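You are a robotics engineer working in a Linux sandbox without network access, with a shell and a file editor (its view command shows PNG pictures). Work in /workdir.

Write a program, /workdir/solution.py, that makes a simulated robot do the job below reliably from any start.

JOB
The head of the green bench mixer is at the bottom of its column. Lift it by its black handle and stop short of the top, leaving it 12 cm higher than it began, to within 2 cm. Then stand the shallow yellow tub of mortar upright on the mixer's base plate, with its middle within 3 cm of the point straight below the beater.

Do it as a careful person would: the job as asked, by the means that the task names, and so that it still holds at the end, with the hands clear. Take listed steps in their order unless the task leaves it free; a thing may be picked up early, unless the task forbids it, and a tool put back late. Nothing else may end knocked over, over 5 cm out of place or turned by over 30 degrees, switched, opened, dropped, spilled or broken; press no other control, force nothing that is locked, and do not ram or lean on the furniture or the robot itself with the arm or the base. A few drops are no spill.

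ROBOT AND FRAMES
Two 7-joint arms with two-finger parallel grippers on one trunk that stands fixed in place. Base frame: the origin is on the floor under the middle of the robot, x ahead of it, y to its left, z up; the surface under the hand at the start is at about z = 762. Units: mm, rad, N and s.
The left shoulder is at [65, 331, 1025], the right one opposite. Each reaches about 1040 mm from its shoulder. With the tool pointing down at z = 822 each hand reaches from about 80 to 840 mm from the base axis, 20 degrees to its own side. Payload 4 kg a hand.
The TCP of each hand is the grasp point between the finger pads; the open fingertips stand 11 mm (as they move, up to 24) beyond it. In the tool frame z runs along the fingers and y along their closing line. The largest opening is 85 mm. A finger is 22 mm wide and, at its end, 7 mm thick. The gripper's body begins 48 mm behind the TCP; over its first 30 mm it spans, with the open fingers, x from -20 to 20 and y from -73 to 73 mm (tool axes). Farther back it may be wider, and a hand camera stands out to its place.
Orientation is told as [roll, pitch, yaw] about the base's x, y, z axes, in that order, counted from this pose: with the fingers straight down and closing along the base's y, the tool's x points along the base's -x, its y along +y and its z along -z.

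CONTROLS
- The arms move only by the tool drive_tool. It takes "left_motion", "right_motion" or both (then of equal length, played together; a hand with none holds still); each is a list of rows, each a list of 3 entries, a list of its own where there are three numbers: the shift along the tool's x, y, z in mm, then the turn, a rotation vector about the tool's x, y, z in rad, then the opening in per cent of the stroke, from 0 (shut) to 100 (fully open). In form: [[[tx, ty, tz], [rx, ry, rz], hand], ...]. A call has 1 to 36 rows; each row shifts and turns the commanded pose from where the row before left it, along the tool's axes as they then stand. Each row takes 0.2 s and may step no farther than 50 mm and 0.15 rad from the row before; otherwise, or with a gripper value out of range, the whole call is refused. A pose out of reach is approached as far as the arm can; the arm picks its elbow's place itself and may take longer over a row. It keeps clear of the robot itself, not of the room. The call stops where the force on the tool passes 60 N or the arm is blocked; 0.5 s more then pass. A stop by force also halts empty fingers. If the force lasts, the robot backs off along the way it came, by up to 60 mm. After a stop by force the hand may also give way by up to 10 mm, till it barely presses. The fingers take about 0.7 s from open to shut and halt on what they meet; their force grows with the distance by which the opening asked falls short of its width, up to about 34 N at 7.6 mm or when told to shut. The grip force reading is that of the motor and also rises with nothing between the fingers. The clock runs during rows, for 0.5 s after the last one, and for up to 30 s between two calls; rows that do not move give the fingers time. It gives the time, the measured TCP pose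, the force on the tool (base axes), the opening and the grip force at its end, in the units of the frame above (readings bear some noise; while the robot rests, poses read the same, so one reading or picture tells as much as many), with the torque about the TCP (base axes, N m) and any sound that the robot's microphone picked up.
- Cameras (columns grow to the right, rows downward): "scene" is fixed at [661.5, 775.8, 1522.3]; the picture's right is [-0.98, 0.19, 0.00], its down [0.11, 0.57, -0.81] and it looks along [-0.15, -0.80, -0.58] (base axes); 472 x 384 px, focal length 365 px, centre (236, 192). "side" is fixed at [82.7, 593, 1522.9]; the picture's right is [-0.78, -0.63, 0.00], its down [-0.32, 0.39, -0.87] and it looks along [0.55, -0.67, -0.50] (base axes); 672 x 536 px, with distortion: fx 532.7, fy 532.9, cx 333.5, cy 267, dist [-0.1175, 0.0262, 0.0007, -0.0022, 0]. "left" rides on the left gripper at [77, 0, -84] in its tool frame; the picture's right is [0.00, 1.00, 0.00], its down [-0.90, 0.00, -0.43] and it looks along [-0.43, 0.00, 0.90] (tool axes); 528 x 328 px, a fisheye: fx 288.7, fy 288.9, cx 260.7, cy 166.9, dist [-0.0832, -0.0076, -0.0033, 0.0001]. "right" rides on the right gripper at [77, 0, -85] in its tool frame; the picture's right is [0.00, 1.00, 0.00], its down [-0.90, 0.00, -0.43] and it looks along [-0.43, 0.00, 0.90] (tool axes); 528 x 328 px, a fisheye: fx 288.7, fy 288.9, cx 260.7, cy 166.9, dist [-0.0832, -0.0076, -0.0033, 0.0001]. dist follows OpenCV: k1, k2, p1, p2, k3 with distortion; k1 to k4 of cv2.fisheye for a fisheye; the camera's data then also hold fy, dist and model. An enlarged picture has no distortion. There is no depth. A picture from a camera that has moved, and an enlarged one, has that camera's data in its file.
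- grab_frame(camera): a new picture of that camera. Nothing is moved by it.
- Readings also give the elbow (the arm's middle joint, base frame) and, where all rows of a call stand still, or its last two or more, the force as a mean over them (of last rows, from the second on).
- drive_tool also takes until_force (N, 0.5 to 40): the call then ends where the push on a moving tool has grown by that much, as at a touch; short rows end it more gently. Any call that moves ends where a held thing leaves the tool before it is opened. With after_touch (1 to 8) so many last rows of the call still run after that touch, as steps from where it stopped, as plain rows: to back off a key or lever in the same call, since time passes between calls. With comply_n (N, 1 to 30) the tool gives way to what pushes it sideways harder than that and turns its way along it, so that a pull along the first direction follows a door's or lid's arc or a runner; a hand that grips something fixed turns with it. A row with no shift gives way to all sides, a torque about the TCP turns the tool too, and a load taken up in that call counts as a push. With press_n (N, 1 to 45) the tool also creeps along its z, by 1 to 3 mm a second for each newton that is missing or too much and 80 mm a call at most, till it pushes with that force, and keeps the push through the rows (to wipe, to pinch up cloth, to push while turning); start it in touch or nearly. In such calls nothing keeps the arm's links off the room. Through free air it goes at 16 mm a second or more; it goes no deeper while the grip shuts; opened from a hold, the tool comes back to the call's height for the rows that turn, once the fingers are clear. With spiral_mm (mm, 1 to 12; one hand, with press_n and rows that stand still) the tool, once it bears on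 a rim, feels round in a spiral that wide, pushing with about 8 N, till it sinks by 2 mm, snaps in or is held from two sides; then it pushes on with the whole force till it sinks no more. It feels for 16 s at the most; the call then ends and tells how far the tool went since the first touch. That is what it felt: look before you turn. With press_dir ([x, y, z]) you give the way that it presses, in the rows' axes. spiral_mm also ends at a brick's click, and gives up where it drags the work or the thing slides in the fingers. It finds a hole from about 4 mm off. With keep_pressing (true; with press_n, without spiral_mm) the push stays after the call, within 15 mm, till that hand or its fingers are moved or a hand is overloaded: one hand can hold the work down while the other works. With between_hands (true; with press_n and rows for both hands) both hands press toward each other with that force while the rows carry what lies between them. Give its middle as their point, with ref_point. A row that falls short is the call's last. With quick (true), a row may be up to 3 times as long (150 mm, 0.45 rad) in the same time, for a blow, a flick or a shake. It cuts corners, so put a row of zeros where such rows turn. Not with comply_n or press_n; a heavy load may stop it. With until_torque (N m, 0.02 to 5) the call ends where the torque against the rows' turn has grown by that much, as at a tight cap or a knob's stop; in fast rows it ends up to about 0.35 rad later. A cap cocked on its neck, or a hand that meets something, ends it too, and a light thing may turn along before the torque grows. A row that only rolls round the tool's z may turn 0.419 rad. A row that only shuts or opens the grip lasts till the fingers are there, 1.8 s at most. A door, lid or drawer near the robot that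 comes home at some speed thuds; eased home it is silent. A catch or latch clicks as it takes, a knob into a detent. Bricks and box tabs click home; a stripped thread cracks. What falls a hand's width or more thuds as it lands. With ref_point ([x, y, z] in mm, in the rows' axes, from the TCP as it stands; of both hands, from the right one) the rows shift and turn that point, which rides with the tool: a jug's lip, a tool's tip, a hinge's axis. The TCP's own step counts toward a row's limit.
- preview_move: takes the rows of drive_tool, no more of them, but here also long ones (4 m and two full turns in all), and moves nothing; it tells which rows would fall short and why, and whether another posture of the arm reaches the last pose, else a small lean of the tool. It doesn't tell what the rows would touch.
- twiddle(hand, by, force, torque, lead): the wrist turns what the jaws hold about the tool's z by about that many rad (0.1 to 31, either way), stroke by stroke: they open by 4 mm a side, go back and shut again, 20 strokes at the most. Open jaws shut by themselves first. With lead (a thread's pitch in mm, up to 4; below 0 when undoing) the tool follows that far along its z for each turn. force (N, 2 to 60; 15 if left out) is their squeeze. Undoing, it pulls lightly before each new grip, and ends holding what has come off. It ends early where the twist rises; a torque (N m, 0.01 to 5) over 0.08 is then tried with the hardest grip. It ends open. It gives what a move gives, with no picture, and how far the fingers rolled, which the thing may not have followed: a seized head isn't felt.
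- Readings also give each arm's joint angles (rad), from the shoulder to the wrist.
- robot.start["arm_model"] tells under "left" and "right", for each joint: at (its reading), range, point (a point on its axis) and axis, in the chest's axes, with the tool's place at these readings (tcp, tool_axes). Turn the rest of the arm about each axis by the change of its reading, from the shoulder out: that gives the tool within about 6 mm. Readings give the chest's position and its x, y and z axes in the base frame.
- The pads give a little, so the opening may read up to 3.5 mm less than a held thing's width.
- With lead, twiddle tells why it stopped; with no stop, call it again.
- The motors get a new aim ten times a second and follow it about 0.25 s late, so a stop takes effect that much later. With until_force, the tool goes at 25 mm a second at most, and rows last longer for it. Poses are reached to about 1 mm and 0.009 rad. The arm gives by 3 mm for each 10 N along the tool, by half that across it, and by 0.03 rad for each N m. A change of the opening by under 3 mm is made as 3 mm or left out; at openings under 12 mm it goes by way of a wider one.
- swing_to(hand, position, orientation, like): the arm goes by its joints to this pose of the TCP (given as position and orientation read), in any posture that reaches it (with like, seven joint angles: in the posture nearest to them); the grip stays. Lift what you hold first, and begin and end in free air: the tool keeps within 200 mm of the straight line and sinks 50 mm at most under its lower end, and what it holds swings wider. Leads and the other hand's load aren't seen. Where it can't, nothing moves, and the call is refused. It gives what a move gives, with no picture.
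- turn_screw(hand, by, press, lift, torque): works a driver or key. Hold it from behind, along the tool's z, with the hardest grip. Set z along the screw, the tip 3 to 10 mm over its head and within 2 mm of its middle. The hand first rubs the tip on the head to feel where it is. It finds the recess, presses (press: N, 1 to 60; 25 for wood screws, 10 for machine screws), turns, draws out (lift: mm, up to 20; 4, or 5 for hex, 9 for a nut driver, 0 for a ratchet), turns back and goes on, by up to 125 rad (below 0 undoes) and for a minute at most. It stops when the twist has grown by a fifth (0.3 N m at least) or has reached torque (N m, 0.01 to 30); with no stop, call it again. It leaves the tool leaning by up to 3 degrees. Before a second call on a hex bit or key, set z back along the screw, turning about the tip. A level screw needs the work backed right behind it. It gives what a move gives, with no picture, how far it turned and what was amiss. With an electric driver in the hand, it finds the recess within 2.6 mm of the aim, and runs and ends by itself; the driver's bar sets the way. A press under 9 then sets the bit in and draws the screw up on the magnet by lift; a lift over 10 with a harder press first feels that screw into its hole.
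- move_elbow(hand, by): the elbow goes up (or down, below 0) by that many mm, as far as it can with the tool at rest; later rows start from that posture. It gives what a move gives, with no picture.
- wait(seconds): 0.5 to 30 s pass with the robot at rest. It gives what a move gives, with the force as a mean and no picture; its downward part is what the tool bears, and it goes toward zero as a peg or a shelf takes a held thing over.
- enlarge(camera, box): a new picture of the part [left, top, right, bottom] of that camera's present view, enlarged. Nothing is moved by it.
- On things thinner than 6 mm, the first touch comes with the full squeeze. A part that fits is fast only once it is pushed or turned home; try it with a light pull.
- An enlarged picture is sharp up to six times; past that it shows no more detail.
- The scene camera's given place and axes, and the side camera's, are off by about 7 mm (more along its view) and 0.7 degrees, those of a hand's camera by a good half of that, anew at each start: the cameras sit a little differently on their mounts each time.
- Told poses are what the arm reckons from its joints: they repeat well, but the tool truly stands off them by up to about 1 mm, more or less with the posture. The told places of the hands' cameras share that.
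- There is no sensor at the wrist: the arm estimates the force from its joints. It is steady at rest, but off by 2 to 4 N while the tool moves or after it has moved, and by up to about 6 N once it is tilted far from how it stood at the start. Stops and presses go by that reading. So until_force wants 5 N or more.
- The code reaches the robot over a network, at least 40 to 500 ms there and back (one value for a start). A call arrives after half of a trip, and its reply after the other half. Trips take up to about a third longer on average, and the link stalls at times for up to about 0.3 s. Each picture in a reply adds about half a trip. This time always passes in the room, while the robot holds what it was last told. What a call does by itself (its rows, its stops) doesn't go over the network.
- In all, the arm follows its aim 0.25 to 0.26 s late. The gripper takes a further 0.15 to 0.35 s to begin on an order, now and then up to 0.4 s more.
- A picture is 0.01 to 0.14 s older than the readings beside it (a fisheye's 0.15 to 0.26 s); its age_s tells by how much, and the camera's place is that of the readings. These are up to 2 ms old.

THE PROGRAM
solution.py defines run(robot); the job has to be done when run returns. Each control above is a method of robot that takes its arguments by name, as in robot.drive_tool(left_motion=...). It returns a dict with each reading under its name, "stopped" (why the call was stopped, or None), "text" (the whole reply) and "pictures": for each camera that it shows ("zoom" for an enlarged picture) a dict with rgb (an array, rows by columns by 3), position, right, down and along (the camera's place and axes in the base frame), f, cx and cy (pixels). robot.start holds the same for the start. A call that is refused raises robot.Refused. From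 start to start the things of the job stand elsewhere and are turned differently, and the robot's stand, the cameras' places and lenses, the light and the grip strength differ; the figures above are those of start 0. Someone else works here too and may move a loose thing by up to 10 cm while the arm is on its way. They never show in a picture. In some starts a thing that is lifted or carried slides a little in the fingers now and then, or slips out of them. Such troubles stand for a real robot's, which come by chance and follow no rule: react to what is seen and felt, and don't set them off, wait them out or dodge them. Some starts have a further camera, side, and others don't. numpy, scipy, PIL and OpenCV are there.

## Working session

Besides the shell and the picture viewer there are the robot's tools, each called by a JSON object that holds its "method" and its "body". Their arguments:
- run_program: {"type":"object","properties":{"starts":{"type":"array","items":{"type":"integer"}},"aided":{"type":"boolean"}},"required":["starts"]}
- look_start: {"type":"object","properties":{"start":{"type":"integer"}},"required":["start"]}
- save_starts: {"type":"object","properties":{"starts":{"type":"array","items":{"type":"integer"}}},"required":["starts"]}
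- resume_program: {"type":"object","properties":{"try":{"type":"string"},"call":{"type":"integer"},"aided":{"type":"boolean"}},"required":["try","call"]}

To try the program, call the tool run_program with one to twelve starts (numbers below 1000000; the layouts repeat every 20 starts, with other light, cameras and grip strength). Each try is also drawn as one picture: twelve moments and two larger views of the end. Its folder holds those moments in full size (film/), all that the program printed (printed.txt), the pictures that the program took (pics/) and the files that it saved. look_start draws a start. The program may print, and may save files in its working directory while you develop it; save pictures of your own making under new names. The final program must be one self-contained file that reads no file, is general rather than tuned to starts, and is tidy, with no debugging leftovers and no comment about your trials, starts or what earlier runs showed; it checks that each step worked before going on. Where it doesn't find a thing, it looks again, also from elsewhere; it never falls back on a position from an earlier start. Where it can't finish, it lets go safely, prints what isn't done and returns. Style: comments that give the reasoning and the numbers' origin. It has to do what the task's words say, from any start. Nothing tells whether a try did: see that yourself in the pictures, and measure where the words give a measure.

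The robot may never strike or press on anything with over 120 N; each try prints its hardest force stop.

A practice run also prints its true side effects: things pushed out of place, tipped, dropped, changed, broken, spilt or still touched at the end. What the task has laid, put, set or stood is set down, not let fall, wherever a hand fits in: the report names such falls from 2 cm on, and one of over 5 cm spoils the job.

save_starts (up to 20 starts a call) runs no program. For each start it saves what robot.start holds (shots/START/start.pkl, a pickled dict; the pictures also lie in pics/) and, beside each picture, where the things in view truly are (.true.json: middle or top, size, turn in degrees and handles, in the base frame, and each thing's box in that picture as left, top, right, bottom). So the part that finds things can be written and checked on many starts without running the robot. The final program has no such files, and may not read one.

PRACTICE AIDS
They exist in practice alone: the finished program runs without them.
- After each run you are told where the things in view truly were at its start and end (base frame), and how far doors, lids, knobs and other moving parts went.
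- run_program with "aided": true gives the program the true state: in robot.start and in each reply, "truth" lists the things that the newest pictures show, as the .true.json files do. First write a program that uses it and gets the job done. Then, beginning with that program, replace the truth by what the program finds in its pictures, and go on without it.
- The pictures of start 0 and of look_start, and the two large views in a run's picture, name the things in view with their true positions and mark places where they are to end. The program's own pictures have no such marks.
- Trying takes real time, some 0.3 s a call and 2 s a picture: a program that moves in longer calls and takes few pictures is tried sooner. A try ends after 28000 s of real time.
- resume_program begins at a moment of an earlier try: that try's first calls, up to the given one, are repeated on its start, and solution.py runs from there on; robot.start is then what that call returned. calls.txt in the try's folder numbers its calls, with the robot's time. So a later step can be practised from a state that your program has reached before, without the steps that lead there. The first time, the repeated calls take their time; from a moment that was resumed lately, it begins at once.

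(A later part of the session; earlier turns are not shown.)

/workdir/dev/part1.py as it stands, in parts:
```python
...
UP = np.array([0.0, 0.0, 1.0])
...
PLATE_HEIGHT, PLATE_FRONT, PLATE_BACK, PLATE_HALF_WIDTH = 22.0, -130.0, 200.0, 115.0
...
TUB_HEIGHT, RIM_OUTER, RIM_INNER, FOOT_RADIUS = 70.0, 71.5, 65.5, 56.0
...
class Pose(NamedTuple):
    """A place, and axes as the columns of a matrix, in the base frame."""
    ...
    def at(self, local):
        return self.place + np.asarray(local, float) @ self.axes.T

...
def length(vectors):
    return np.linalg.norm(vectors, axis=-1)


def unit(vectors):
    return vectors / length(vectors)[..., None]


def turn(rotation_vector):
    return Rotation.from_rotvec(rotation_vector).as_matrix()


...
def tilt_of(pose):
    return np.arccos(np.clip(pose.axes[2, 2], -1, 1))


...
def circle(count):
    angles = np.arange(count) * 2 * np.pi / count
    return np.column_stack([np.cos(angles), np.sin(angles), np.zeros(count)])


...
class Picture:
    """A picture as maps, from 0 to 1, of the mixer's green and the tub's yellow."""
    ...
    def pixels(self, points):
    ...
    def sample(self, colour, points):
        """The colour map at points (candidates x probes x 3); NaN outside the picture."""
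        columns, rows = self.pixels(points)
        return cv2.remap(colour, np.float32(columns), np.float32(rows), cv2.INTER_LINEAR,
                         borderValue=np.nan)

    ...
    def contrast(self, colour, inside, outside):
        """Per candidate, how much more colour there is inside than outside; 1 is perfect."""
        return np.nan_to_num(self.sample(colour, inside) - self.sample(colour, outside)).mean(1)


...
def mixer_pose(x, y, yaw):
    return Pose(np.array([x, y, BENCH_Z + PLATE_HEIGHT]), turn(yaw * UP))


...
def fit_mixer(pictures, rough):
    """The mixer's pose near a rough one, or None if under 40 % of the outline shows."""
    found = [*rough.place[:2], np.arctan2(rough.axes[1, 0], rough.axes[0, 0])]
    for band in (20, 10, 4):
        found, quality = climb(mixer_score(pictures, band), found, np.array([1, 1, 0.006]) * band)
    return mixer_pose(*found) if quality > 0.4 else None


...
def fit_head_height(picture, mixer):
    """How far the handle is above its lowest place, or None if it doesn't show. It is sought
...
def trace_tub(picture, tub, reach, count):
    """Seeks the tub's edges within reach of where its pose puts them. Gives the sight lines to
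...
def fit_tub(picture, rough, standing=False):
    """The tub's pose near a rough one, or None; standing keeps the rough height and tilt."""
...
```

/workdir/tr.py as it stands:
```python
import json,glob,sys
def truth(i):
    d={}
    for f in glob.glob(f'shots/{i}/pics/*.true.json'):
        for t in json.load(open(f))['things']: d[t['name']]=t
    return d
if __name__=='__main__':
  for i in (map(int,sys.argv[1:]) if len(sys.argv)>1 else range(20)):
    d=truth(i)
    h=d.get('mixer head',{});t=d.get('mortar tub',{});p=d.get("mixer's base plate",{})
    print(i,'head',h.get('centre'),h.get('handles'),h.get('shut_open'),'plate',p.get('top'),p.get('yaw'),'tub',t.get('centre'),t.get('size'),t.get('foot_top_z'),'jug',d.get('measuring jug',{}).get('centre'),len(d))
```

{"method": "run_program", "body": {"starts": [5,8,4,7,9,11,12,13,15,16,17,18], "aided": true}}

```text
start 5: the program ran to its end; ended at 56 s after 37 calls; force stops 0; side effects: none; picture: runs/008_start5/film.png
truly, at the start (base frame, mm): mixer head middle [895.0, 220.0, 1061.0], slid to 0.0 (shut 0.0, open 170.0); mortar tub middle [714.0, 25.0, 797.0], turned 107.0 degrees; mixer's base plate top [840.0, 220.0, 784.0], turned -90.0 degrees; measuring jug middle [430.0, -180.0, 834.0], turned -70.0 degrees
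truly, at the end (base frame, mm): mixer head middle [895.0, 220.0, 1061.0], slid to 0.0 (shut 0.0, open 170.0); mortar tub middle [714.0, 25.0, 797.0], turned 107.0 degrees; mixer's base plate top [840.0, 220.0, 784.0], turned -90.0 degrees; mixing pail middle [450.0, 30.0, 822.0], turned -90.0 degrees; beater middle [840.0, 220.0, 921.0], turned to 0.0 degrees (shut 0.0, open 360.0); bench scale middle [470.0, 250.0, 771.0], turned -90.0 degrees; mixer switch middle [933.0, 141.0, 837.0], turned to -8.0 degrees (shut -8.0, open 8.0); sanding drawer middle [532.0, 7.0, 633.0], slid to 0.0 (shut 0.0, open 330.0); bench scale tare button middle [384.0, 195.0, 781.0], slid to -0.0 (shut 0.0, open 2.0); skimmed sample panel middle [645.0, -200.0, 769.0], turned -90.0 degrees; measuring jug middle [430.0, -180.0, 834.0], turned -70.0 degrees; fan heater middle [870.0, -200.0, 888.0], turned -90.0 degrees; bench mixer plug middle [1053.0, 10.0, 882.0], turned -90.0 degrees; bench mixer cord middle [1038.0, 49.0, 784.0]; fan heater cord middle [998.0, -117.0, 783.0]; fan heater plug middle [1053.0, -75.0, 882.0], turned -90.0 degrees
truly, parts that move: mixer head slides from 0 (shut) to 170 (open) mm: 0 at the start, 0 to 0 on the way, 0 at the end; beater turns from 0 (shut) to 360 (open) degrees: 0 at the start, 0 to 0 on the way, 0 at the end; mixer switch turns from -8 (shut) to 8 (open) degrees: -8 at the start, -8 to -8 on the way, -8 at the end; bench scale tare button slides from 0 (shut) to 2 (open) mm: -0 at the start, -0 to -0 on the way, -0 at the end; sanding drawer slides from 0 (shut) to 330 (open) mm: 0 at the start, 0 to 0 on the way, 0 at the end; fan heater heat dial turns from 0 (shut) to 120 (open) degrees: 0 at the start, 0 to 0 on the way, 0 at the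 end; dial turns from 0 (shut) to 355 (open) degrees: 0 at the start, 0 to 0 on the way, 0 at the end

start 8: the program ran to its end; ended at 48 s after 37 calls; force stops 0; side effects: none; picture: runs/008_start8/film.png
truly, at the start (base frame, mm): mixer head middle [845.0, 220.0, 1061.0], slid to 0.0 (shut 0.0, open 170.0); mortar tub middle [646.0, 34.0, 797.0], turned 90.0 degrees; mixer's base plate top [790.0, 220.0, 784.0], turned -90.0 degrees; measuring jug middle [380.0, -180.0, 834.0], turned -70.0 degrees
truly, at the end (base frame, mm): mixer head middle [845.0, 220.0, 1061.0], slid to 0.0 (shut 0.0, open 170.0); mortar tub middle [646.0, 34.0, 797.0], turned 90.0 degrees; mixer's base plate top [790.0, 220.0, 784.0], turned -90.0 degrees; mixing pail middle [400.0, 30.0, 822.0], turned -90.0 degrees; beater middle [790.0, 220.0, 921.0], turned to 0.0 degrees (shut 0.0, open 360.0); bench scale middle [420.0, 250.0, 771.0], turned -90.0 degrees; bench scale tare button middle [334.0, 195.0, 781.0], slid to -0.0 (shut 0.0, open 2.0); sanding drawer middle [482.0, 7.0, 633.0], slid to 0.0 (shut 0.0, open 330.0); mixer switch middle [883.0, 141.0, 837.0], turned to -8.0 degrees (shut -8.0, open 8.0); skimmed sample panel middle [595.0, -200.0, 769.0], turned -90.0 degrees; measuring jug middle [380.0, -180.0, 834.0], turned -70.0 degrees; fan heater middle [820.0, -200.0, 888.0], turned -90.0 degrees; bench mixer plug middle [1003.0, 10.0, 882.0], turned -90.0 degrees; bench mixer cord middle [988.0, 49.0, 784.0]; fan heater cord middle [948.0, -117.0, 783.0]; fan heater heat dial middle [820.0, -265.0, 996.0], turned to 0.0 degrees (shut 0.0, open 120.0)
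truly, parts that move: mixer head slides from 0 (shut) to 170 (open) mm: 0 at the start, 0 to 0 on the way, 0 at the end; beater turns from 0 (shut) to 360 (open) degrees: 0 at the start, 0 to 0 on the way, 0 at the end; mixer switch turns from -8 (shut) to 8 (open) degrees: -8 at the start, -8 to -8 on the way, -8 at the end; bench scale tare button slides from 0 (shut) to 2 (open) mm: -0 at the start, -0 to -0 on the way, -0 at the end; sanding drawer slides from 0 (shut) to 330 (open) mm: 0 at the start, 0 to 0 on the way, 0 at the end; fan heater heat dial turns from 0 (shut) to 120 (open) degrees: 0 at the start, 0 to 0 on the way, 0 at the end; dial turns from 0 (shut) to 355 (open) degrees: 0 at the start, 0 to 0 on the way, 0 at the end

start 4: the program ran to its end; ended at 47 s after 36 calls; force stops 0; side effects: none; picture: runs/008_start4/film.png
truly, at the start (base frame, mm): mixer head middle [845.0, 221.0, 1061.0], slid to 0.0 (shut 0.0, open 170.0); mortar tub middle [683.0, 31.0, 797.0], turned 94.0 degrees; mixer's base plate top [790.0, 220.0, 784.0], turned -90.0 degrees; measuring jug middle [380.0, -180.0, 834.0], turned -70.0 degrees; patched panel middle [410.0, -447.0, 769.0], turned -90.0 degrees; skimmed sample panel middle [595.0, -200.0, 769.0], turned -90.0 degrees
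truly, at the end (base frame, mm): mixer head middle [845.0, 221.0, 1061.0], slid to 0.0 (shut 0.0, open 170.0); mortar tub middle [683.0, 31.0, 797.0], turned 94.0 degrees; mixer's base plate top [790.0, 220.0, 784.0], turned -90.0 degrees; beater middle [790.0, 220.0, 921.0], turned to 0.0 degrees (shut 0.0, open 360.0); mixer switch middle [883.0, 141.0, 837.0], turned to -8.0 degrees (shut -8.0, open 8.0); mixing pail middle [400.0, 30.0, 822.0], turned -90.0 degrees; bench scale middle [420.0, 250.0, 771.0], turned -90.0 degrees; sanding drawer middle [482.0, 7.0, 633.0], slid to 0.0 (shut 0.0, open 330.0); bench scale tare button middle [334.0, 195.0, 781.0], slid to -0.0 (shut 0.0, open 2.0); measuring jug middle [380.0, -180.0, 834.0], turned -70.0 degrees; skimmed sample panel middle [595.0, -200.0, 769.0], turned -90.0 degrees; fan heater middle [820.0, -200.0, 888.0], turned -90.0 degrees; bench mixer plug middle [1003.0, 10.0, 882.0], turned -90.0 degrees; patched panel middle [410.0, -447.0, 769.0], turned -90.0 degrees; bench mixer cord middle [988.0, 49.0, 784.0]; fan heater plug middle [1003.0, -75.0, 882.0], turned -90.0 degrees
truly, parts that move: mixer head slides from 0 (shut) to 170 (open) mm: 0 at the start, 0 to 0 on the way, 0 at the end; beater turns from 0 (shut) to 360 (open) degrees: 0 at the start, 0 to 0 on the way, 0 at the end; mixer switch turns from -8 (shut) to 8 (open) degrees: -8 at the start, -8 to -8 on the way, -8 at the end; bench scale tare button slides from 0 (shut) to 2 (open) mm: -0 at the start, -0 to -0 on the way, -0 at the end; sanding drawer slides from 0 (shut) to 330 (open) mm: 0 at the start, 0 to 0 on the way, 0 at the end; fan heater heat dial turns from 0 (shut) to 120 (open) degrees: 0 at the start, 0 to 0 on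 the way, 0 at the end; dial turns from 0 (shut) to 355 (open) degrees: 0 at the start, 0 to 0 on the way, 0 at the end

start 7: the program ran to its end; ended at 49 s after 37 calls; force stops 0; side effects: none; picture: runs/008_start7/film.png
truly, at the start (base frame, mm): mixer head middle [895.0, 220.0, 1061.0], slid to 0.0 (shut 0.0, open 170.0); mortar tub middle [667.0, 23.0, 797.0], turned 128.0 degrees; mixer's base plate top [840.0, 220.0, 784.0], turned -90.0 degrees; measuring jug middle [430.0, -180.0, 834.0], turned -70.0 degrees
truly, at the end (base frame, mm): mixer head middle [895.0, 220.0, 1061.0], slid to 0.0 (shut 0.0, open 170.0); mortar tub middle [667.0, 23.0, 797.0], turned 128.0 degrees; mixer's base plate top [840.0, 220.0, 784.0], turned -90.0 degrees; mixing pail middle [450.0, 30.0, 822.0], turned -90.0 degrees; bench scale middle [470.0, 250.0, 771.0], turned -90.0 degrees; beater middle [840.0, 220.0, 921.0], turned to 0.0 degrees (shut 0.0, open 360.0); bench scale tare button middle [384.0, 195.0, 781.0], slid to -0.0 (shut 0.0, open 2.0); sanding drawer middle [532.0, 7.0, 633.0], slid to 0.0 (shut 0.0, open 330.0); mixer switch middle [933.0, 141.0, 837.0], turned to -8.0 degrees (shut -8.0, open 8.0); skimmed sample panel middle [645.0, -200.0, 769.0], turned -90.0 degrees; measuring jug middle [430.0, -180.0, 834.0], turned -70.0 degrees; fan heater middle [870.0, -200.0, 888.0], turned -90.0 degrees; bench mixer plug middle [1053.0, 10.0, 882.0], turned -90.0 degrees; bench mixer cord middle [1038.0, 49.0, 784.0]
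truly, parts that move: mixer head slides from 0 (shut) to 170 (open) mm: 0 at the start, 0 to 0 on the way, 0 at the end; beater turns from 0 (shut) to 360 (open) degrees: 0 at the start, 0 to 0 on the way, 0 at the end; mixer switch turns from -8 (shut) to 8 (open) degrees: -8 at the start, -8 to -8 on the way, -8 at the end; bench scale tare button slides from 0 (shut) to 2 (open) mm: -0 at the start, -0 to -0 on the way, -0 at the end; sanding drawer slides from 0 (shut) to 330 (open) mm: 0 at the start, 0 to 0 on the way, 0 at the end; fan heater heat dial turns from 0 (shut) to 120 (open) degrees: 0 at the start, 0 to 0 on the way, 0 at the end

start 9: the program ran to its end; ended at 43 s after 36 calls; force stops 0; side effects: none; picture: runs/008_start9/film.png
truly, at the start (base frame, mm): mixer head middle [845.0, 221.0, 1061.0], slid to 0.0 (shut 0.0, open 170.0); mortar tub middle [725.0, 20.0, 797.0], turned 158.0 degrees; mixer's base plate top [790.0, 220.0, 784.0], turned -90.0 degrees; measuring jug middle [380.0, -180.0, 834.0], turned -70.0 degrees; patched panel middle [410.0, -447.0, 769.0], turned -90.0 degrees; skimmed sample panel middle [595.0, -200.0, 769.0], turned -90.0 degrees
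truly, at the end (base frame, mm): mixer head middle [845.0, 221.0, 1061.0], slid to 0.0 (shut 0.0, open 170.0); mortar tub middle [725.0, 20.0, 797.0], turned 158.0 degrees; mixer's base plate top [790.0, 220.0, 784.0], turned -90.0 degrees; beater middle [790.0, 220.0, 921.0], turned to 0.0 degrees (shut 0.0, open 360.0); mixer switch middle [883.0, 141.0, 837.0], turned to -8.0 degrees (shut -8.0, open 8.0); mixing pail middle [400.0, 30.0, 822.0], turned -90.0 degrees; bench scale middle [420.0, 250.0, 771.0], turned -90.0 degrees; bench mixer plug middle [1003.0, 10.0, 882.0], turned -90.0 degrees; bench mixer cord middle [988.0, 49.0, 784.0]; fan heater middle [820.0, -200.0, 888.0], turned -90.0 degrees; measuring jug middle [380.0, -180.0, 834.0], turned -70.0 degrees; skimmed sample panel middle [595.0, -200.0, 769.0], turned -90.0 degrees; sanding drawer middle [482.0, 7.0, 633.0], slid to 0.0 (shut 0.0, open 330.0); fan heater plug middle [1003.0, -75.0, 882.0], turned -90.0 degrees; fan heater cord middle [948.0, -117.0, 783.0]; bench scale tare button middle [334.0, 195.0, 781.0], slid to -0.0 (shut 0.0, open 2.0)
truly, parts that move: mixer head slides from 0 (shut) to 170 (open) mm: 0 at the start, 0 to 0 on the way, 0 at the end; beater turns from 0 (shut) to 360 (open) degrees: 0 at the start, 0 to 0 on the way, 0 at the end; mixer switch turns from -8 (shut) to 8 (open) degrees: -8 at the start, -8 to -8 on the way, -8 at the end; bench scale tare button slides from 0 (shut) to 2 (open) mm: -0 at the start, -0 to -0 on the way, -0 at the end; sanding drawer slides from 0 (shut) to 330 (open) mm: 0 at the start, 0 to 0 on the way, 0 at the end; fan heater heat dial turns from 0 (shut) to 120 (open) degrees: 0 at the start, 0 to 0 on the way, 0 at the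 end; dial turns from 0 (shut) to 355 (open) degrees: 0 at the start, 0 to 0 on the way, 0 at the end

start 11: the program ran to its end; ended at 42 s after 36 calls; force stops 0; side effects: none; picture: runs/008_start11/film.png
truly, at the start (base frame, mm): mixer head middle [845.0, 221.0, 1061.0], slid to 0.0 (shut 0.0, open 170.0); mortar tub middle [662.0, 29.0, 797.0], turned -147.0 degrees; mixer's base plate top [790.0, 220.0, 784.0], turned -90.0 degrees; measuring jug middle [380.0, -180.0, 834.0], turned -70.0 degrees; patched panel middle [410.0, -447.0, 769.0], turned -90.0 degrees; skimmed sample panel middle [595.0, -200.0, 769.0], turned -90.0 degrees
truly, at the end (base frame, mm): mixer head middle [845.0, 221.0, 1061.0], slid to 0.0 (shut 0.0, open 170.0); mortar tub middle [662.0, 29.0, 797.0], turned -147.0 degrees; mixer's base plate top [790.0, 220.0, 784.0], turned -90.0 degrees; mixing pail middle [400.0, 30.0, 822.0], turned -90.0 degrees; beater middle [790.0, 220.0, 921.0], turned to 0.0 degrees (shut 0.0, open 360.0); bench scale middle [420.0, 250.0, 771.0], turned -90.0 degrees; mixer switch middle [883.0, 141.0, 837.0], turned to -8.0 degrees (shut -8.0, open 8.0); sanding drawer middle [482.0, 7.0, 633.0], slid to 0.0 (shut 0.0, open 330.0); bench scale tare button middle [334.0, 195.0, 781.0], slid to -0.0 (shut 0.0, open 2.0); skimmed sample panel middle [595.0, -200.0, 769.0], turned -90.0 degrees; measuring jug middle [380.0, -180.0, 834.0], turned -70.0 degrees; fan heater middle [820.0, -200.0, 888.0], turned -90.0 degrees; patched panel middle [410.0, -447.0, 769.0], turned -90.0 degrees; bench mixer plug middle [1003.0, 10.0, 882.0], turned -90.0 degrees; bench mixer cord middle [988.0, 49.0, 784.0]; fan heater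 cord middle [948.0, -117.0, 783.0]
truly, parts that move: mixer head slides from 0 (shut) to 170 (open) mm: 0 at the start, 0 to 0 on the way, 0 at the end; beater turns from 0 (shut) to 360 (open) degrees: 0 at the start, 0 to 0 on the way, 0 at the end; mixer switch turns from -8 (shut) to 8 (open) degrees: -8 at the start, -8 to -8 on the way, -8 at the end; bench scale tare button slides from 0 (shut) to 2 (open) mm: -0 at the start, -0 to -0 on the way, -0 at the end; sanding drawer slides from 0 (shut) to 330 (open) mm: 0 at the start, 0 to 0 on the way, 0 at the end; fan heater heat dial turns from 0 (shut) to 120 (open) degrees: 0 at the start, 0 to 0 on the way, 0 at the end; dial turns from 0 (shut) to 355 (open) degrees: 0 at the start, 0 to 0 on the way, 0 at the end

start 12: the program ran to its end; ended at 51 s after 36 calls; force stops 0; side effects: none; picture: runs/008_start12/film.png
truly, at the start (base frame, mm): mixer head middle [895.0, 221.0, 1061.0], slid to 0.0 (shut 0.0, open 170.0); mortar tub middle [794.0, 11.0, 797.0], turned 175.0 degrees; mixer's base plate top [840.0, 220.0, 784.0], turned -90.0 degrees; measuring jug middle [430.0, -180.0, 834.0], turned -70.0 degrees; patched panel middle [460.0, -447.0, 769.0], turned -90.0 degrees
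truly, at the end (base frame, mm): mixer head middle [895.0, 221.0, 1061.0], slid to 0.0 (shut 0.0, open 170.0); mortar tub middle [794.0, 11.0, 797.0], turned 175.0 degrees; mixer's base plate top [840.0, 220.0, 784.0], turned -90.0 degrees; beater middle [840.0, 220.0, 921.0], turned to 0.0 degrees (shut 0.0, open 360.0); mixer switch middle [933.0, 141.0, 837.0], turned to -8.0 degrees (shut -8.0, open 8.0); bench mixer plug middle [1053.0, 10.0, 882.0], turned -90.0 degrees; bench mixer cord middle [1038.0, 49.0, 784.0]; fan heater middle [870.0, -200.0, 888.0], turned -90.0 degrees; mixing pail middle [450.0, 30.0, 822.0], turned -90.0 degrees; fan heater plug middle [1053.0, -75.0, 882.0], turned -90.0 degrees; skimmed sample panel middle [645.0, -200.0, 769.0], turned -90.0 degrees; bench scale middle [470.0, 250.0, 771.0], turned -90.0 degrees; fan heater cord middle [998.0, -117.0, 783.0]; measuring jug middle [430.0, -180.0, 834.0], turned -70.0 degrees; sanding drawer middle [532.0, 7.0, 633.0], slid to 0.0 (shut 0.0, open 330.0); patched panel middle [460.0, -447.0, 769.0], turned -90.0 degrees
truly, parts that move: mixer head slides from 0 (shut) to 170 (open) mm: 0 at the start, 0 to 0 on the way, 0 at the end; beater turns from 0 (shut) to 360 (open) degrees: 0 at the start, 0 to 0 on the way, 0 at the end; mixer switch turns from -8 (shut) to 8 (open) degrees: -8 at the start, -8 to -8 on the way, -8 at the end; bench scale tare button slides from 0 (shut) to 2 (open) mm: -0 at the start, -0 to -0 on the way, -0 at the end; sanding drawer slides from 0 (shut) to 330 (open) mm: 0 at the start, 0 to 0 on the way, 0 at the end; fan heater heat dial turns from 0 (shut) to 120 (open) degrees: 0 at the start, 0 to 0 on the way, 0 at the end; dial turns from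 0 (shut) to 355 (open) degrees: 0 at the start, 0 to 0 on the way, 0 at the end

start 13: the program ran to its end; ended at 44 s after 37 calls; force stops 0; side effects: none; picture: runs/008_start13/film.png
truly, at the start (base frame, mm): mixer head middle [895.0, 220.0, 1061.0], slid to 0.0 (shut 0.0, open 170.0); mortar tub middle [746.0, 23.0, 797.0], turned -25.0 degrees; mixer's base plate top [840.0, 220.0, 784.0], turned -90.0 degrees; measuring jug middle [430.0, -180.0, 834.0], turned -70.0 degrees
truly, at the end (base frame, mm): mixer head middle [895.0, 220.0, 1061.0], slid to 0.0 (shut 0.0, open 170.0); mortar tub middle [746.0, 23.0, 797.0], turned -25.0 degrees; mixer's base plate top [840.0, 220.0, 784.0], turned -90.0 degrees; beater middle [840.0, 220.0, 921.0], turned to 0.0 degrees (shut 0.0, open 360.0); mixer switch middle [933.0, 141.0, 837.0], turned to -8.0 degrees (shut -8.0, open 8.0); mixing pail middle [450.0, 30.0, 822.0], turned -90.0 degrees; bench scale middle [470.0, 250.0, 771.0], turned -90.0 degrees; sanding drawer middle [532.0, 7.0, 633.0], slid to 0.0 (shut 0.0, open 330.0); skimmed sample panel middle [645.0, -200.0, 769.0], turned -90.0 degrees; bench scale tare button middle [384.0, 195.0, 781.0], slid to -0.0 (shut 0.0, open 2.0); fan heater middle [870.0, -200.0, 888.0], turned -90.0 degrees; bench mixer plug middle [1053.0, 10.0, 882.0], turned -90.0 degrees; bench mixer cord middle [1038.0, 49.0, 784.0]; fan heater plug middle [1053.0, -75.0, 882.0], turned -90.0 degrees; fan heater cord middle [998.0, -117.0, 783.0]; measuring jug middle [430.0, -180.0, 834.0], turned -70.0 degrees
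truly, parts that move: mixer head slides from 0 (shut) to 170 (open) mm: 0 at the start, 0 to 0 on the way, 0 at the end; beater turns from 0 (shut) to 360 (open) degrees: 0 at the start, 0 to 0 on the way, 0 at the end; mixer switch turns from -8 (shut) to 8 (open) degrees: -8 at the start, -8 to -8 on the way, -8 at the end; bench scale tare button slides from 0 (shut) to 2 (open) mm: -0 at the start, -0 to -0 on the way, -0 at the end; sanding drawer slides from 0 (shut) to 330 (open) mm: 0 at the start, 0 to 0 on the way, 0 at the end; fan heater heat dial turns from 0 (shut) to 120 (open) degrees: 0 at the start, 0 to 0 on the way, 0 at the end; dial turns from 0 (shut) to 355 (open) degrees: 0 at the start, 0 to 0 on the way, 0 at the end

start 15: the program ran to its end; ended at 52 s after 37 calls; force stops 0; side effects: none; picture: runs/008_start15/film.png
truly, at the start (base frame, mm): mixer head middle [895.0, 220.0, 1061.0], slid to 0.0 (shut 0.0, open 170.0); mortar tub middle [679.0, 26.0, 797.0], turned 28.0 degrees; mixer's base plate top [840.0, 220.0, 784.0], turned -90.0 degrees; measuring jug middle [430.0, -180.0, 834.0], turned -70.0 degrees
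truly, at the end (base frame, mm): mixer head middle [895.0, 220.0, 1061.0], slid to 0.0 (shut 0.0, open 170.0); mortar tub middle [679.0, 26.0, 797.0], turned 28.0 degrees; mixer's base plate top [840.0, 220.0, 784.0], turned -90.0 degrees; mixing pail middle [450.0, 30.0, 822.0], turned -90.0 degrees; beater middle [840.0, 220.0, 921.0], turned to 0.0 degrees (shut 0.0, open 360.0); bench scale middle [470.0, 250.0, 771.0], turned -90.0 degrees; bench scale tare button middle [384.0, 195.0, 781.0], slid to -0.0 (shut 0.0, open 2.0); sanding drawer middle [532.0, 7.0, 633.0], slid to 0.0 (shut 0.0, open 330.0); mixer switch middle [933.0, 141.0, 837.0], turned to -8.0 degrees (shut -8.0, open 8.0); skimmed sample panel middle [645.0, -200.0, 769.0], turned -90.0 degrees; measuring jug middle [430.0, -180.0, 834.0], turned -70.0 degrees; fan heater middle [870.0, -200.0, 888.0], turned -90.0 degrees; bench mixer plug middle [1053.0, 10.0, 882.0], turned -90.0 degrees; bench mixer cord middle [1038.0, 49.0, 784.0]; fan heater cord middle [998.0, -117.0, 783.0]
truly, parts that move: mixer head slides from 0 (shut) to 170 (open) mm: 0 at the start, 0 to 0 on the way, 0 at the end; beater turns from 0 (shut) to 360 (open) degrees: 0 at the start, 0 to 0 on the way, 0 at the end; mixer switch turns from -8 (shut) to 8 (open) degrees: -8 at the start, -8 to -8 on the way, -8 at the end; bench scale tare button slides from 0 (shut) to 2 (open) mm: -0 at the start, -0 to -0 on the way, -0 at the end; sanding drawer slides from 0 (shut) to 330 (open) mm: 0 at the start, 0 to 0 on the way, 0 at the end; fan heater heat dial turns from 0 (shut) to 120 (open) degrees: 0 at the start, 0 to 0 on the way, 0 at the end; dial turns from 0 (shut) to 355 (open) degrees: 0 at the start,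 0 to 0 on the way, 0 at the end

start 16: the program ran to its end; ended at 44 s after 36 calls; force stops 0; side effects: none; picture: runs/008_start16/film.png
truly, at the start (base frame, mm): mixer head middle [895.0, 271.0, 1061.0], slid to 0.0 (shut 0.0, open 170.0); mortar tub middle [703.0, 62.0, 797.0], turned 74.0 degrees; mixer's base plate top [840.0, 270.0, 784.0], turned -90.0 degrees; measuring jug middle [430.0, -130.0, 834.0], turned -70.0 degrees; patched panel middle [460.0, -397.0, 769.0], turned -90.0 degrees
truly, at the end (base frame, mm): mixer head middle [895.0, 271.0, 1061.0], slid to 0.0 (shut 0.0, open 170.0); mortar tub middle [703.0, 62.0, 797.0], turned 74.0 degrees; mixer's base plate top [840.0, 270.0, 784.0], turned -90.0 degrees; mixing pail middle [450.0, 80.0, 822.0], turned -90.0 degrees; beater middle [840.0, 270.0, 921.0], turned to 0.0 degrees (shut 0.0, open 360.0); bench scale middle [470.0, 300.0, 771.0], turned -90.0 degrees; sanding drawer middle [532.0, 57.0, 633.0], slid to 0.0 (shut 0.0, open 330.0); skimmed sample panel middle [645.0, -150.0, 769.0], turned -90.0 degrees; bench scale tare button middle [384.0, 245.0, 781.0], slid to -0.0 (shut 0.0, open 2.0); mixer switch middle [933.0, 191.0, 837.0], turned to -8.0 degrees (shut -8.0, open 8.0); measuring jug middle [430.0, -130.0, 834.0], turned -70.0 degrees; fan heater middle [870.0, -150.0, 888.0], turned -90.0 degrees; patched panel middle [460.0, -397.0, 769.0], turned -90.0 degrees; bench mixer plug middle [1053.0, 60.0, 882.0], turned -90.0 degrees; bench mixer cord middle [1038.0, 99.0, 784.0]; fan heater cord middle [998.0, -67.0, 783.0]
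truly, parts that move: mixer head slides from 0 (shut) to 170 (open) mm: 0 at the start, 0 to 0 on the way, 0 at the end; beater turns from 0 (shut) to 360 (open) degrees: 0 at the start, 0 to 0 on the way, 0 at the end; mixer switch turns from -8 (shut) to 8 (open) degrees: -8 at the start, -8 to -8 on the way, -8 at the end; bench scale tare button slides from 0 (shut) to 2 (open) mm: -0 at the start, -0 to -0 on the way, -0 at the end; sanding drawer slides from 0 (shut) to 330 (open) mm: 0 at the start, 0 to 0 on the way, 0 at the end; fan heater heat dial turns from 0 (shut) to 120 (open) degrees: 0 at the start, 0 to 0 on the way, 0 at the end; dial turns from 0 (shut) to 355 (open) degrees: 0 at the start, 0 to 0 on the way, 0 at the end

start 17: the program ran to its end; ended at 50 s after 37 calls; force stops 0; side effects: none; picture: runs/008_start17/film.png
truly, at the start (base frame, mm): mixer head middle [845.0, 220.0, 1061.0], slid to 0.0 (shut 0.0, open 170.0); mortar tub middle [653.0, 1.0, 797.0], turned 6.0 degrees; mixer's base plate top [790.0, 220.0, 784.0], turned -90.0 degrees; measuring jug middle [380.0, -180.0, 834.0], turned -70.0 degrees
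truly, at the end (base frame, mm): mixer head middle [845.0, 220.0, 1061.0], slid to 0.0 (shut 0.0, open 170.0); mortar tub middle [653.0, 1.0, 797.0], turned 6.0 degrees; mixer's base plate top [790.0, 220.0, 784.0], turned -90.0 degrees; beater middle [790.0, 220.0, 921.0], turned to 0.0 degrees (shut 0.0, open 360.0); mixing pail middle [400.0, 30.0, 822.0], turned -90.0 degrees; mixer switch middle [883.0, 141.0, 837.0], turned to -8.0 degrees (shut -8.0, open 8.0); bench scale middle [420.0, 250.0, 771.0], turned -90.0 degrees; sanding drawer middle [482.0, 7.0, 633.0], slid to 0.0 (shut 0.0, open 330.0); skimmed sample panel middle [595.0, -200.0, 769.0], turned -90.0 degrees; bench scale tare button middle [334.0, 195.0, 781.0], slid to -0.0 (shut 0.0, open 2.0); fan heater middle [820.0, -200.0, 888.0], turned -90.0 degrees; measuring jug middle [380.0, -180.0, 834.0], turned -70.0 degrees; bench mixer plug middle [1003.0, 10.0, 882.0], turned -90.0 degrees; bench mixer cord middle [988.0, 49.0, 784.0]; fan heater cord middle [948.0, -117.0, 783.0]; fan heater plug middle [1003.0, -75.0, 882.0], turned -90.0 degrees
truly, parts that move: mixer head slides from 0 (shut) to 170 (open) mm: 0 at the start, 0 to 0 on the way, 0 at the end; beater turns from 0 (shut) to 360 (open) degrees: 0 at the start, 0 to 0 on the way, 0 at the end; mixer switch turns from -8 (shut) to 8 (open) degrees: -8 at the start, -8 to -8 on the way, -8 at the end; bench scale tare button slides from 0 (shut) to 2 (open) mm: -0 at the start, -0 to -0 on the way, -0 at the end; sanding drawer slides from 0 (shut) to 330 (open) mm: 0 at the start, 0 to 0 on the way, 0 at the end; fan heater heat dial turns from 0 (shut) to 120 (open) degrees: 0 at the start, 0 to 0 on the way, 0 at the end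; dial turns from 0 (shut) to 355 (open) degrees: 0 at the start, 0 to 0 on the way, 0 at the end

start 18: the program ran to its end; ended at 45 s after 36 calls; force stops 0; side effects: none; picture: runs/008_start18/film.png
truly, at the start (base frame, mm): mixer head middle [845.0, 221.0, 1061.0], slid to 0.0 (shut 0.0, open 170.0); mortar tub middle [621.0, 44.0, 797.0], turned 172.0 degrees; mixer's base plate top [790.0, 220.0, 784.0], turned -90.0 degrees; measuring jug middle [380.0, -180.0, 834.0], turned -70.0 degrees; patched panel middle [410.0, -447.0, 769.0], turned -90.0 degrees; skimmed sample panel middle [595.0, -200.0, 769.0], turned -90.0 degrees
truly, at the end (base frame, mm): mixer head middle [845.0, 221.0, 1061.0], slid to 0.0 (shut 0.0, open 170.0); mortar tub middle [621.0, 44.0, 797.0], turned 172.0 degrees; mixer's base plate top [790.0, 220.0, 784.0], turned -90.0 degrees; mixing pail middle [400.0, 30.0, 822.0], turned -90.0 degrees; beater middle [790.0, 220.0, 921.0], turned to 0.0 degrees (shut 0.0, open 360.0); bench scale middle [420.0, 250.0, 771.0], turned -90.0 degrees; bench scale tare button middle [334.0, 195.0, 781.0], slid to -0.0 (shut 0.0, open 2.0); sanding drawer middle [482.0, 7.0, 633.0], slid to 0.0 (shut 0.0, open 330.0); mixer switch middle [883.0, 141.0, 837.0], turned to -8.0 degrees (shut -8.0, open 8.0); measuring jug middle [380.0, -180.0, 834.0], turned -70.0 degrees; skimmed sample panel middle [595.0, -200.0, 769.0], turned -90.0 degrees; patched panel middle [410.0, -447.0, 769.0], turned -90.0 degrees; fan heater middle [820.0, -200.0, 888.0], turned -90.0 degrees; bench mixer plug middle [1003.0, 10.0, 882.0], turned -90.0 degrees; bench mixer cord middle [988.0, 49.0, 784.0]
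truly, parts that move: mixer head slides from 0 (shut) to 170 (open) mm: 0 at the start, 0 to 0 on the way, 0 at the end; beater turns from 0 (shut) to 360 (open) degrees: 0 at the start, 0 to 0 on the way, 0 at the end; mixer switch turns from -8 (shut) to 8 (open) degrees: -8 at the start, -8 to -8 on the way, -8 at the end; bench scale tare button slides from 0 (shut) to 2 (open) mm: -0 at the start, -0 to -0 on the way, -0 at the end; sanding drawer slides from 0 (shut) to 330 (open) mm: 0 at the start, 0 to 0 on the way, 0 at the end; fan heater heat dial turns from 0 (shut) to 120 (open) degrees: 0 at the start, 0 to 0 on the way, 0 at the end
```

```bash
cd /workdir && cat > dev/cal.py <<'E'
import sys,pickle,glob,time; sys.path.insert(0,'dev'); sys.path.insert(0,'.')
from part1 import *
from tr import truth
np.set_printoptions(precision=1,suppress=True,linewidth=200)
L=lambda f:pickle.load(open(f,'rb'))
def pic(f):
    P=Picture(L(f)); r,g,b=cv2.split(cv2.GaussianBlur(np.float32(P.data['rgb']),(0,0),0.8)); P.green_light=g-0.87*r; P.told=Pose(P.eye,P.axes); return P
def mount(P,e): P.eye=P.told.at(e[:3]); P.axes=P.told.axes@turn(e[3:])
E=np.array([(PLATE_FRONT, y, 0, -1, 0, 0) for y in np.linspace(-100, 100, 16)]+[(x, side * PLATE_HALF_WIDTH, 0, 0, side, 0) for side in (-1, 1) for x in np.linspace(-115, 70, 12)],float)
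LOW,TOP=PLATE_HEIGHT-4,2
def trace(P,M,reach):
    out=E[:,3:]@M.axes.T
    facing=((P.eye-M.at(E[:,:3]))*out).sum(-1,keepdims=True)>0
    loc=E[:,:3]-UP*np.where(facing,LOW,TOP); edge=M.at(loc); across=-out
    off=np.arange(-reach,reach,.25)
    prof=P.sample(P.green_light,edge[:,None]+off[:,None]*across[:,None])
    sl=np.nan_to_num(gaussian_filter1d(prof,4,order=1,mode='nearest'))
    edge=edge+off[sl.argmax(1),None]*across
    ok=P.contrast(P.green,(edge+4*across)[:,None],(edge-6*across)[:,None])>.35
    return unit((edge-P.eye)@P.axes)[ok],loc[ok],np.cross(UP,E[ok,3:]),facing[ok,0]
SIG=np.array([4,4,6,.007,.007,.007])
def calib(Ps,M0,sigma=.004,fixed=False):
    x=np.r_[M0.place[:2],np.arctan2(M0.axes[1,0],M0.axes[0,0]),np.zeros(6)]
    def res(x,T):
        M=M0 if fixed else mixer_pose(*x[:3]); o=[x[3:]]
        for P,(s,loc,d,_) in zip(Ps,T):
            mount(P,x[3:]*SIG)
            r=((s@P.axes.T)*unit(np.cross(d@M.axes.T,M.at(loc)-P.eye))).sum(1)/sigma
            o.append(np.sign(r)*np.sqrt(2*(np.sqrt(1+r*r)-1)))
        return np.concatenate(o)
    for reach in (25,12,8):
        for P in Ps: mount(P,x[3:]*SIG)
        T=[trace(P,mixer_pose(*x[:3]),reach) for P in Ps]
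        f=least_squares(res,x,args=(T,),x_scale=[4,4,.02]+[1]*6); x=f.x
    return mixer_pose(*x[:3]),x[3:]*SIG,f.fun[6:]*sigma,T
if __name__=='__main__':
  D={}
  for d in sorted(glob.glob('runs/008_*')):
    k=int(d.split('start')[1]); t=truth(k); D[k]=({n:pic(f'{d}/{n}.pkl') for n in 'v0 down handle right far near tub stand'.split()},np.array(t["mixer's base plate"]['top']),np.array(t['mortar tub']['centre'])+[0,0,35])
  for names in sys.argv[1:]:
    R=[]
    for k,(P,B,T) in D.items():
        mount(P['v0'],np.zeros(6)); M0=fit_mixer([P['v0']],mixer_pose(*B[:2],0))
        M,e,r,_=calib([P[n] for n in names.split(',')],M0) if names!='none' else (M0,np.zeros(6),np.zeros(1),0)
        for p in P.values(): mount(p,e)
        tub=fit_tub(P['stand'],Pose(T,np.eye(3))); fl=fit_tub(P['stand'],Pose(T,np.eye(3)),True); hh=[fit_head_height(P[n],M) for n in('handle','far')]
        R.append(np.r_[M.place[:2]-B[:2],np.degrees(M.axes[1,0]),tub.place-T,np.degrees(tilt_of(tub)),fl.place[:2]-T[:2],[np.nan if h is None else h for h in hh]])
        if len(sys.argv)==2: print(k,R[-1],e[:3],np.degrees(e[3:]),len(r),round(r.std()*289,2))
    R=np.array(R); print(names,'\n mean',np.nanmean(R,0),'\n std ',np.nanstd(R,0),'\n max ',np.nanmax(abs(R),0),np.isnan(R).sum())
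E
python3 dev/cal.py v0,down,handle,right,far,near; python3 dev/cal.py none v0 v0,handle v0,far v0,near v0,handle,tub down,near v0,down,near v0,handle,near v0,handle,far,near
```

```text
11 [ 4.7 -0.1 -0.1  1.5  1.1 -9.   0.7 -4.4  3.2 -4.  -6. ] [-0.9  1.3  9.4] [-0.2  0.4 -0. ] 234 0.86
12 [ 3.9 -0.3  0.1  0.8  0.6 -8.1  0.3 -3.3  3.6 -4.  -5. ] [3.1 2.5 9.7] [-0.1  0.2  0.3] 237 0.72
13 [ 5.4  0.3 -0.   2.   1.1 -9.4  0.5 -2.6  4.9 -1.  -6. ] [ 3.  -2.3  5.5] [-0.2  0.1  0.3] 236 0.72
15 [  5.3   0.4   0.    2.    0.3 -10.    0.6  -3.1   4.7  -2.   -5. ] [-0.2 -4.3  6.5] [-0.2  0.4  0.3] 234 0.81
16 [ 4.4 -0.8  0.3  1.7 -0.4 -9.9  0.5 -3.6  1.4 -3.  -8. ] [-0.6 -0.6  5.7] [-0.8  0.4  0.1] 237 0.79
17 [ 3.3  1.2 -0.1  0.8 -1.  -9.6  0.6 -3.1  4.1 -3.  -4. ] [-3.2 -1.4 13.4] [-0.7 -0.2  0.6] 238 0.79
18 [  5.8  -0.1  -0.1   1.2  -0.3  -9.9   0.2  -3.2   2.8  -2.  -10. ] [-3.1 -0.6  9.6] [ 0.2  0.2 -0.1] 229 0.8
4 [ 1.9  0.3 -0.3  0.2 -0.1 -6.5  0.3 -3.4  3.  -4.  -3. ] [ 1.5  1.3 20.8] [-0.3  0.2  0.4] 237 0.88
5 [ 5.7 -0.9 -0.2  1.5  0.6 -9.1  1.2 -4.   2.7 -3.  -5. ] [-2.1  0.1 18.9] [-0.3  0.5  0.1] 237 0.82
7 [  5.1  -1.4  -0.1   1.   -0.1 -11.    0.6  -4.5   4.4  -2.   -7. ] [-0.8 -3.5 12.3] [-0.2  0.7 -0.1] 235 0.81
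8 [ 4.4  0.5 -0.3  1.3  0.4 -9.6  0.8 -4.4  2.  -3.  -6. ] [-1.9  3.7 16.4] [-0.4  0.   0.3] 231 0.85
9 [ 4.5 -0.8 -0.   1.3  0.7 -9.2  0.6 -3.4  4.2 -4.  -7. ] [ 3.5 -1.9 14. ] [-0.4  0.2  0.2] 236 0.8
v0,down,handle,right,far,near 
 mean [ 4.5 -0.1 -0.1  1.3  0.2 -9.3  0.6 -3.6  3.4 -2.9 -6. ] 
 std  [1.1 0.7 0.2 0.5 0.6 1.1 0.2 0.6 1.  1.  1.8] 
 max  [ 5.8  1.4  0.3  2.   1.1 11.   1.2  4.5  4.9  4.  10. ] 0
none 
 mean [-5.2 -2.   0.4  0.8  3.3  1.9  0.5  0.6  3.2  4.9 10.6] 
 std  [ 4.9  8.5  0.4  2.   2.7  5.6  0.2  2.7  3.2  3.3 11.2] 
 max  [12.8 17.2  1.2  4.6  7.4 13.5  0.8  5.6  7.6  9.  28. ] 1
v0 
 mean [-13.7  -2.8   0.    8.2   2.2  -7.    0.6   5.4   4.   10.2  36.6] 
 std  [5.1 4.1 0.2 1.9 3.1 4.5 0.3 3.6 3.3 3.2 9.9] 
 max  [21.4  7.9  0.5 12.   5.2 13.5  1.3 11.4  7.6 14.  50. ] 2
v0,handle 
 mean [  4.9   3.8  -0.1   0.3  -4.3 -13.3   0.5  -6.6   0.2  -8.1  -9.7] 
 std  [1.3 1.1 0.3 1.7 1.4 1.7 0.2 1.1 1.5 1.2 2.4] 
 max  [ 6.6  5.3  0.6  3.1  6.6 14.8  1.   8.1  2.9 10.  12. ] 0Traceback (most recent call last):
  File "/workdir/dev/cal.py", line 47, in <module>
    R.append(np.r_[M.place[:2]-B[:2],np.degrees(M.axes[1,0]),tub.place-T,np.degrees(tilt_of(tub)),fl.place[:2]-T[:2],[np.nan if h is None else h for h in hh]])
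                                                                                                  ^^^^^^^^
AttributeError: 'NoneType' object has no attribute 'place'
```

```bash
cd /workdir && cat > dev/cal2.py <<'E'
from cal import *
import cal
names='v0 down handle right far near'.split()
D={}
for d in sorted(glob.glob('runs/008_*')):
    k=int(d.split('start')[1]); t=truth(k); B=np.array(t["mixer's base plate"]['top']); M=mixer_pose(*B[:2],0); Tb=Pose(np.array(t['mortar tub']['centre'])+[0,0,35],np.eye(3))
    Ps=[pic(f'{d}/{n}.pkl') for n in names]; _,e,_,T=calib(Ps,M)
    Qs=[pic(f'{d}/{n}.pkl') for n in ('tub','stand','near','down','far')]; TT=[]
    for Q in Qs:
        u=fit_tub(Q,Tb); TT.append(None)
        if u: s,r,dp=trace_tub(Q,u,4,72); TT[-1]=(unit(s@Q.axes),r,dp)
    D[k]=(Ps,T,M,Qs,TT,Tb)
def res(x,detail=False):
    o=[]; g=x[:8]; det={}
    for i,(Ps,T,M,Qs,TT,Tb) in enumerate(D.values()):
        e=x[8+6*i:14+6*i]; o.append(e)
        for n,P,(s,loc,d,fc) in zip(names,Ps,T):
            mount(P,e*SIG); out=np.cross(d,UP); front=out[:,0]<-.5
            l=loc+out*np.where(front,g[0],g[1])[:,None]-UP*np.where(fc,g[2],g[3])[:,None]
            r=((s@P.axes.T)*unit(np.cross(d,M.at(l)-P.eye))).sum(1)
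            for nm,m in(('F',front),('L',out[:,1]>.5),('R',out[:,1]<-.5)): det.setdefault(n+nm,[]).append(np.median((r*length(M.at(l)-P.eye))[m]))
            r=r/.004; o.append(np.sign(r)*np.sqrt(2*(np.sqrt(1+r*r)-1)))
        for n,Q,t in zip(('tub','stand','near','down','far'),Qs,TT):
            if t is None: continue
            mount(Q,e*SIG); s,rad,dp=t; s=s@Q.axes.T; eye=Q.eye-Tb.place
            ix=np.select([rad==RIM_OUTER,rad==RIM_INNER,rad==FOOT_RADIUS],[0,1,2],3)
            r=length((eye-s*((eye[2]+dp)/s[:,2])[:,None])[:,:2])-rad-g[4+ix]
            for j in range(4): det.setdefault(f'T{n}{j}',[]).append(np.median(r[ix==j]) if (ix==j).any() else np.nan)
            r=r/2; o.append(np.sign(r)*np.sqrt(2*(np.sqrt(1+r*r)-1)))
    return det if detail else np.concatenate(o+[g/20])
f=least_squares(res,np.zeros(8+6*len(D))); print('front,half,low,top,4 radii',f.x[:8])
e=f.x[8:].reshape(-1,6)*SIG; e[:,3:]=np.degrees(e[:,3:]); np.set_printoptions(precision=2); print(e,'\n',e.mean(0),e.std(0))
print(' | '.join(f'{k} {np.nanmean(v):.1f}±{np.nanstd(v):.1f}' for k,v in res(f.x,True).items()))
E
python3 dev/cal2.py 2>&1 | grep -v Warn
```

```text
front,half,low,top,4 radii [-0.9  5.5  1.   4.2  1.8  3.1  1.5 -0.3]
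[[ 0.64  1.31 -2.48 -0.27  0.09 -0.21]
 [ 4.97  3.19 -1.64 -0.07 -0.03 -0.05]
 [ 5.83 -0.53 -6.89 -0.05 -0.29  0.08]
 [ 1.31 -2.42 -6.35 -0.03  0.13  0.06]
 [-0.24 -0.83 -6.19 -0.9   0.25  0.31]
 [-2.18 -1.89  1.84 -0.89 -0.51  0.03]
 [-2.37  0.24 -2.99  0.17  0.09 -0.17]
 [ 2.85  1.   12.43 -0.4  -0.05 -0.22]
 [-1.18  0.21  7.06 -0.43  0.3  -0.02]
 [-0.15 -3.5  -0.64 -0.3   0.55 -0.22]
 [-0.32  4.67  4.62 -0.37 -0.21 -0.09]
 [ 5.87 -1.3   2.87 -0.35 -0.15  0.04]] 
 [ 1.25  0.01  0.14 -0.33  0.01 -0.04] [2.84 2.22 5.64 0.31 0.27 0.15]
v0F 0.8±1.1 | v0L 2.1±1.0 | v0R -2.4±1.0 | downF -0.4±0.7 | downL 0.6±0.6 | downR -0.8±0.5 | handleF 0.2±0.4 | handleL 0.4±0.8 | handleR -0.2±0.4 | rightF 0.7±0.9 | rightL 0.4±0.7 | rightR -0.3±0.5 | farF -0.4±0.7 | farL 0.7±0.3 | farR -0.3±0.5 | nearF -0.4±0.5 | nearL -0.0±0.5 | nearR -0.6±0.9 | Ttub0 -0.2±0.3 | Ttub1 0.4±0.5 | Ttub2 1.6±2.6 | Ttub3 0.3±0.3 | Tstand0 -0.5±0.2 | Tstand1 -1.2±0.4 | Tstand2 2.6±0.2 | Tstand3 0.3±0.1 | Tnear0 0.1±0.3 | Tnear1 -0.4±1.8 | Tnear2 0.1±0.2 | Tnear3 -0.5±0.3 | Tdown0 -0.1±0.4 | Tdown1 1.2±0.6 | Tdown2 0.1±0.3 | Tdown3 -0.7±0.2 | Tfar0 1.3±0.4 | Tfar1 -0.9±0.7 | Tfar2 -2.4±2.7 | Tfar3 0.0±0.8
```

```bash
cd /workdir && python3 -c "
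from tr import truth
t=truth(0)
for n in ('mortar tub',\"mixer's base plate\",'mixer head'): print(t[n])
"; cat > tmp/z.py <<'E'
import sys; sys.path.insert(0,'dev')
from cal import *
d='runs/008_start18'; t=truth(18); Tb=Pose(np.array(t['mortar tub']['centre'])+[0,0,35],np.eye(3))
ims=[]
for n in('stand','near'):
    P=pic(f'{d}/{n}.pkl'); mount(P,np.r_[-2.37,.24,-2.99,np.radians([.17,.09,-.17])])
    im=cv2.resize((255*(P.data['rgb'][:,:,::-1]/255)**.7).astype(np.uint8),None,fx=2.5,fy=2.5,interpolation=cv2.INTER_CUBIC)
    s,r,dp=trace_tub(P,Tb,6,72)
    for pts,c in((P.eye+s,(255,0,0)),(Tb.place+RIM_OUTER*circle(72),(0,0,255)),(Tb.place+RIM_INNER*circle(72),(0,0,255))):
        for a,b in zip(*P.pixels(pts)): cv2.circle(im,(int(2.5*a+1.25),int(2.5*b+1.25)),1,c,-1)
    ims.append(im)
cv2.imwrite('tmp/g.png',np.vstack(ims))
E
python3 tmp/z.py
```

```text
{'name': 'mortar tub', 'centre': [650.0, 34.0, 797.0], 'size': [146.0, 142.0, 70.0], 'yaw': -178.0, 'tilt': 0, 'foot_top_z': [762.0, 831.0], 'box': [162, 195, 217, 254]}
{'name': "mixer's base plate", 'top': [790.0, 220.0, 784.0], 'size': [170.0, 170.0], 'yaw': -90.0}
{'name': 'mixer head', 'centre': [845.0, 221.0, 1061.0], 'handles': [[695.0, 220.0, 1035.0]], 'moves': 'slides', 'axis': [0.0, 0.0, 1.0], 'now': 0.0, 'shut_open': [0.0, 170.0], 'box': [240, 310, 290, 334]}
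```

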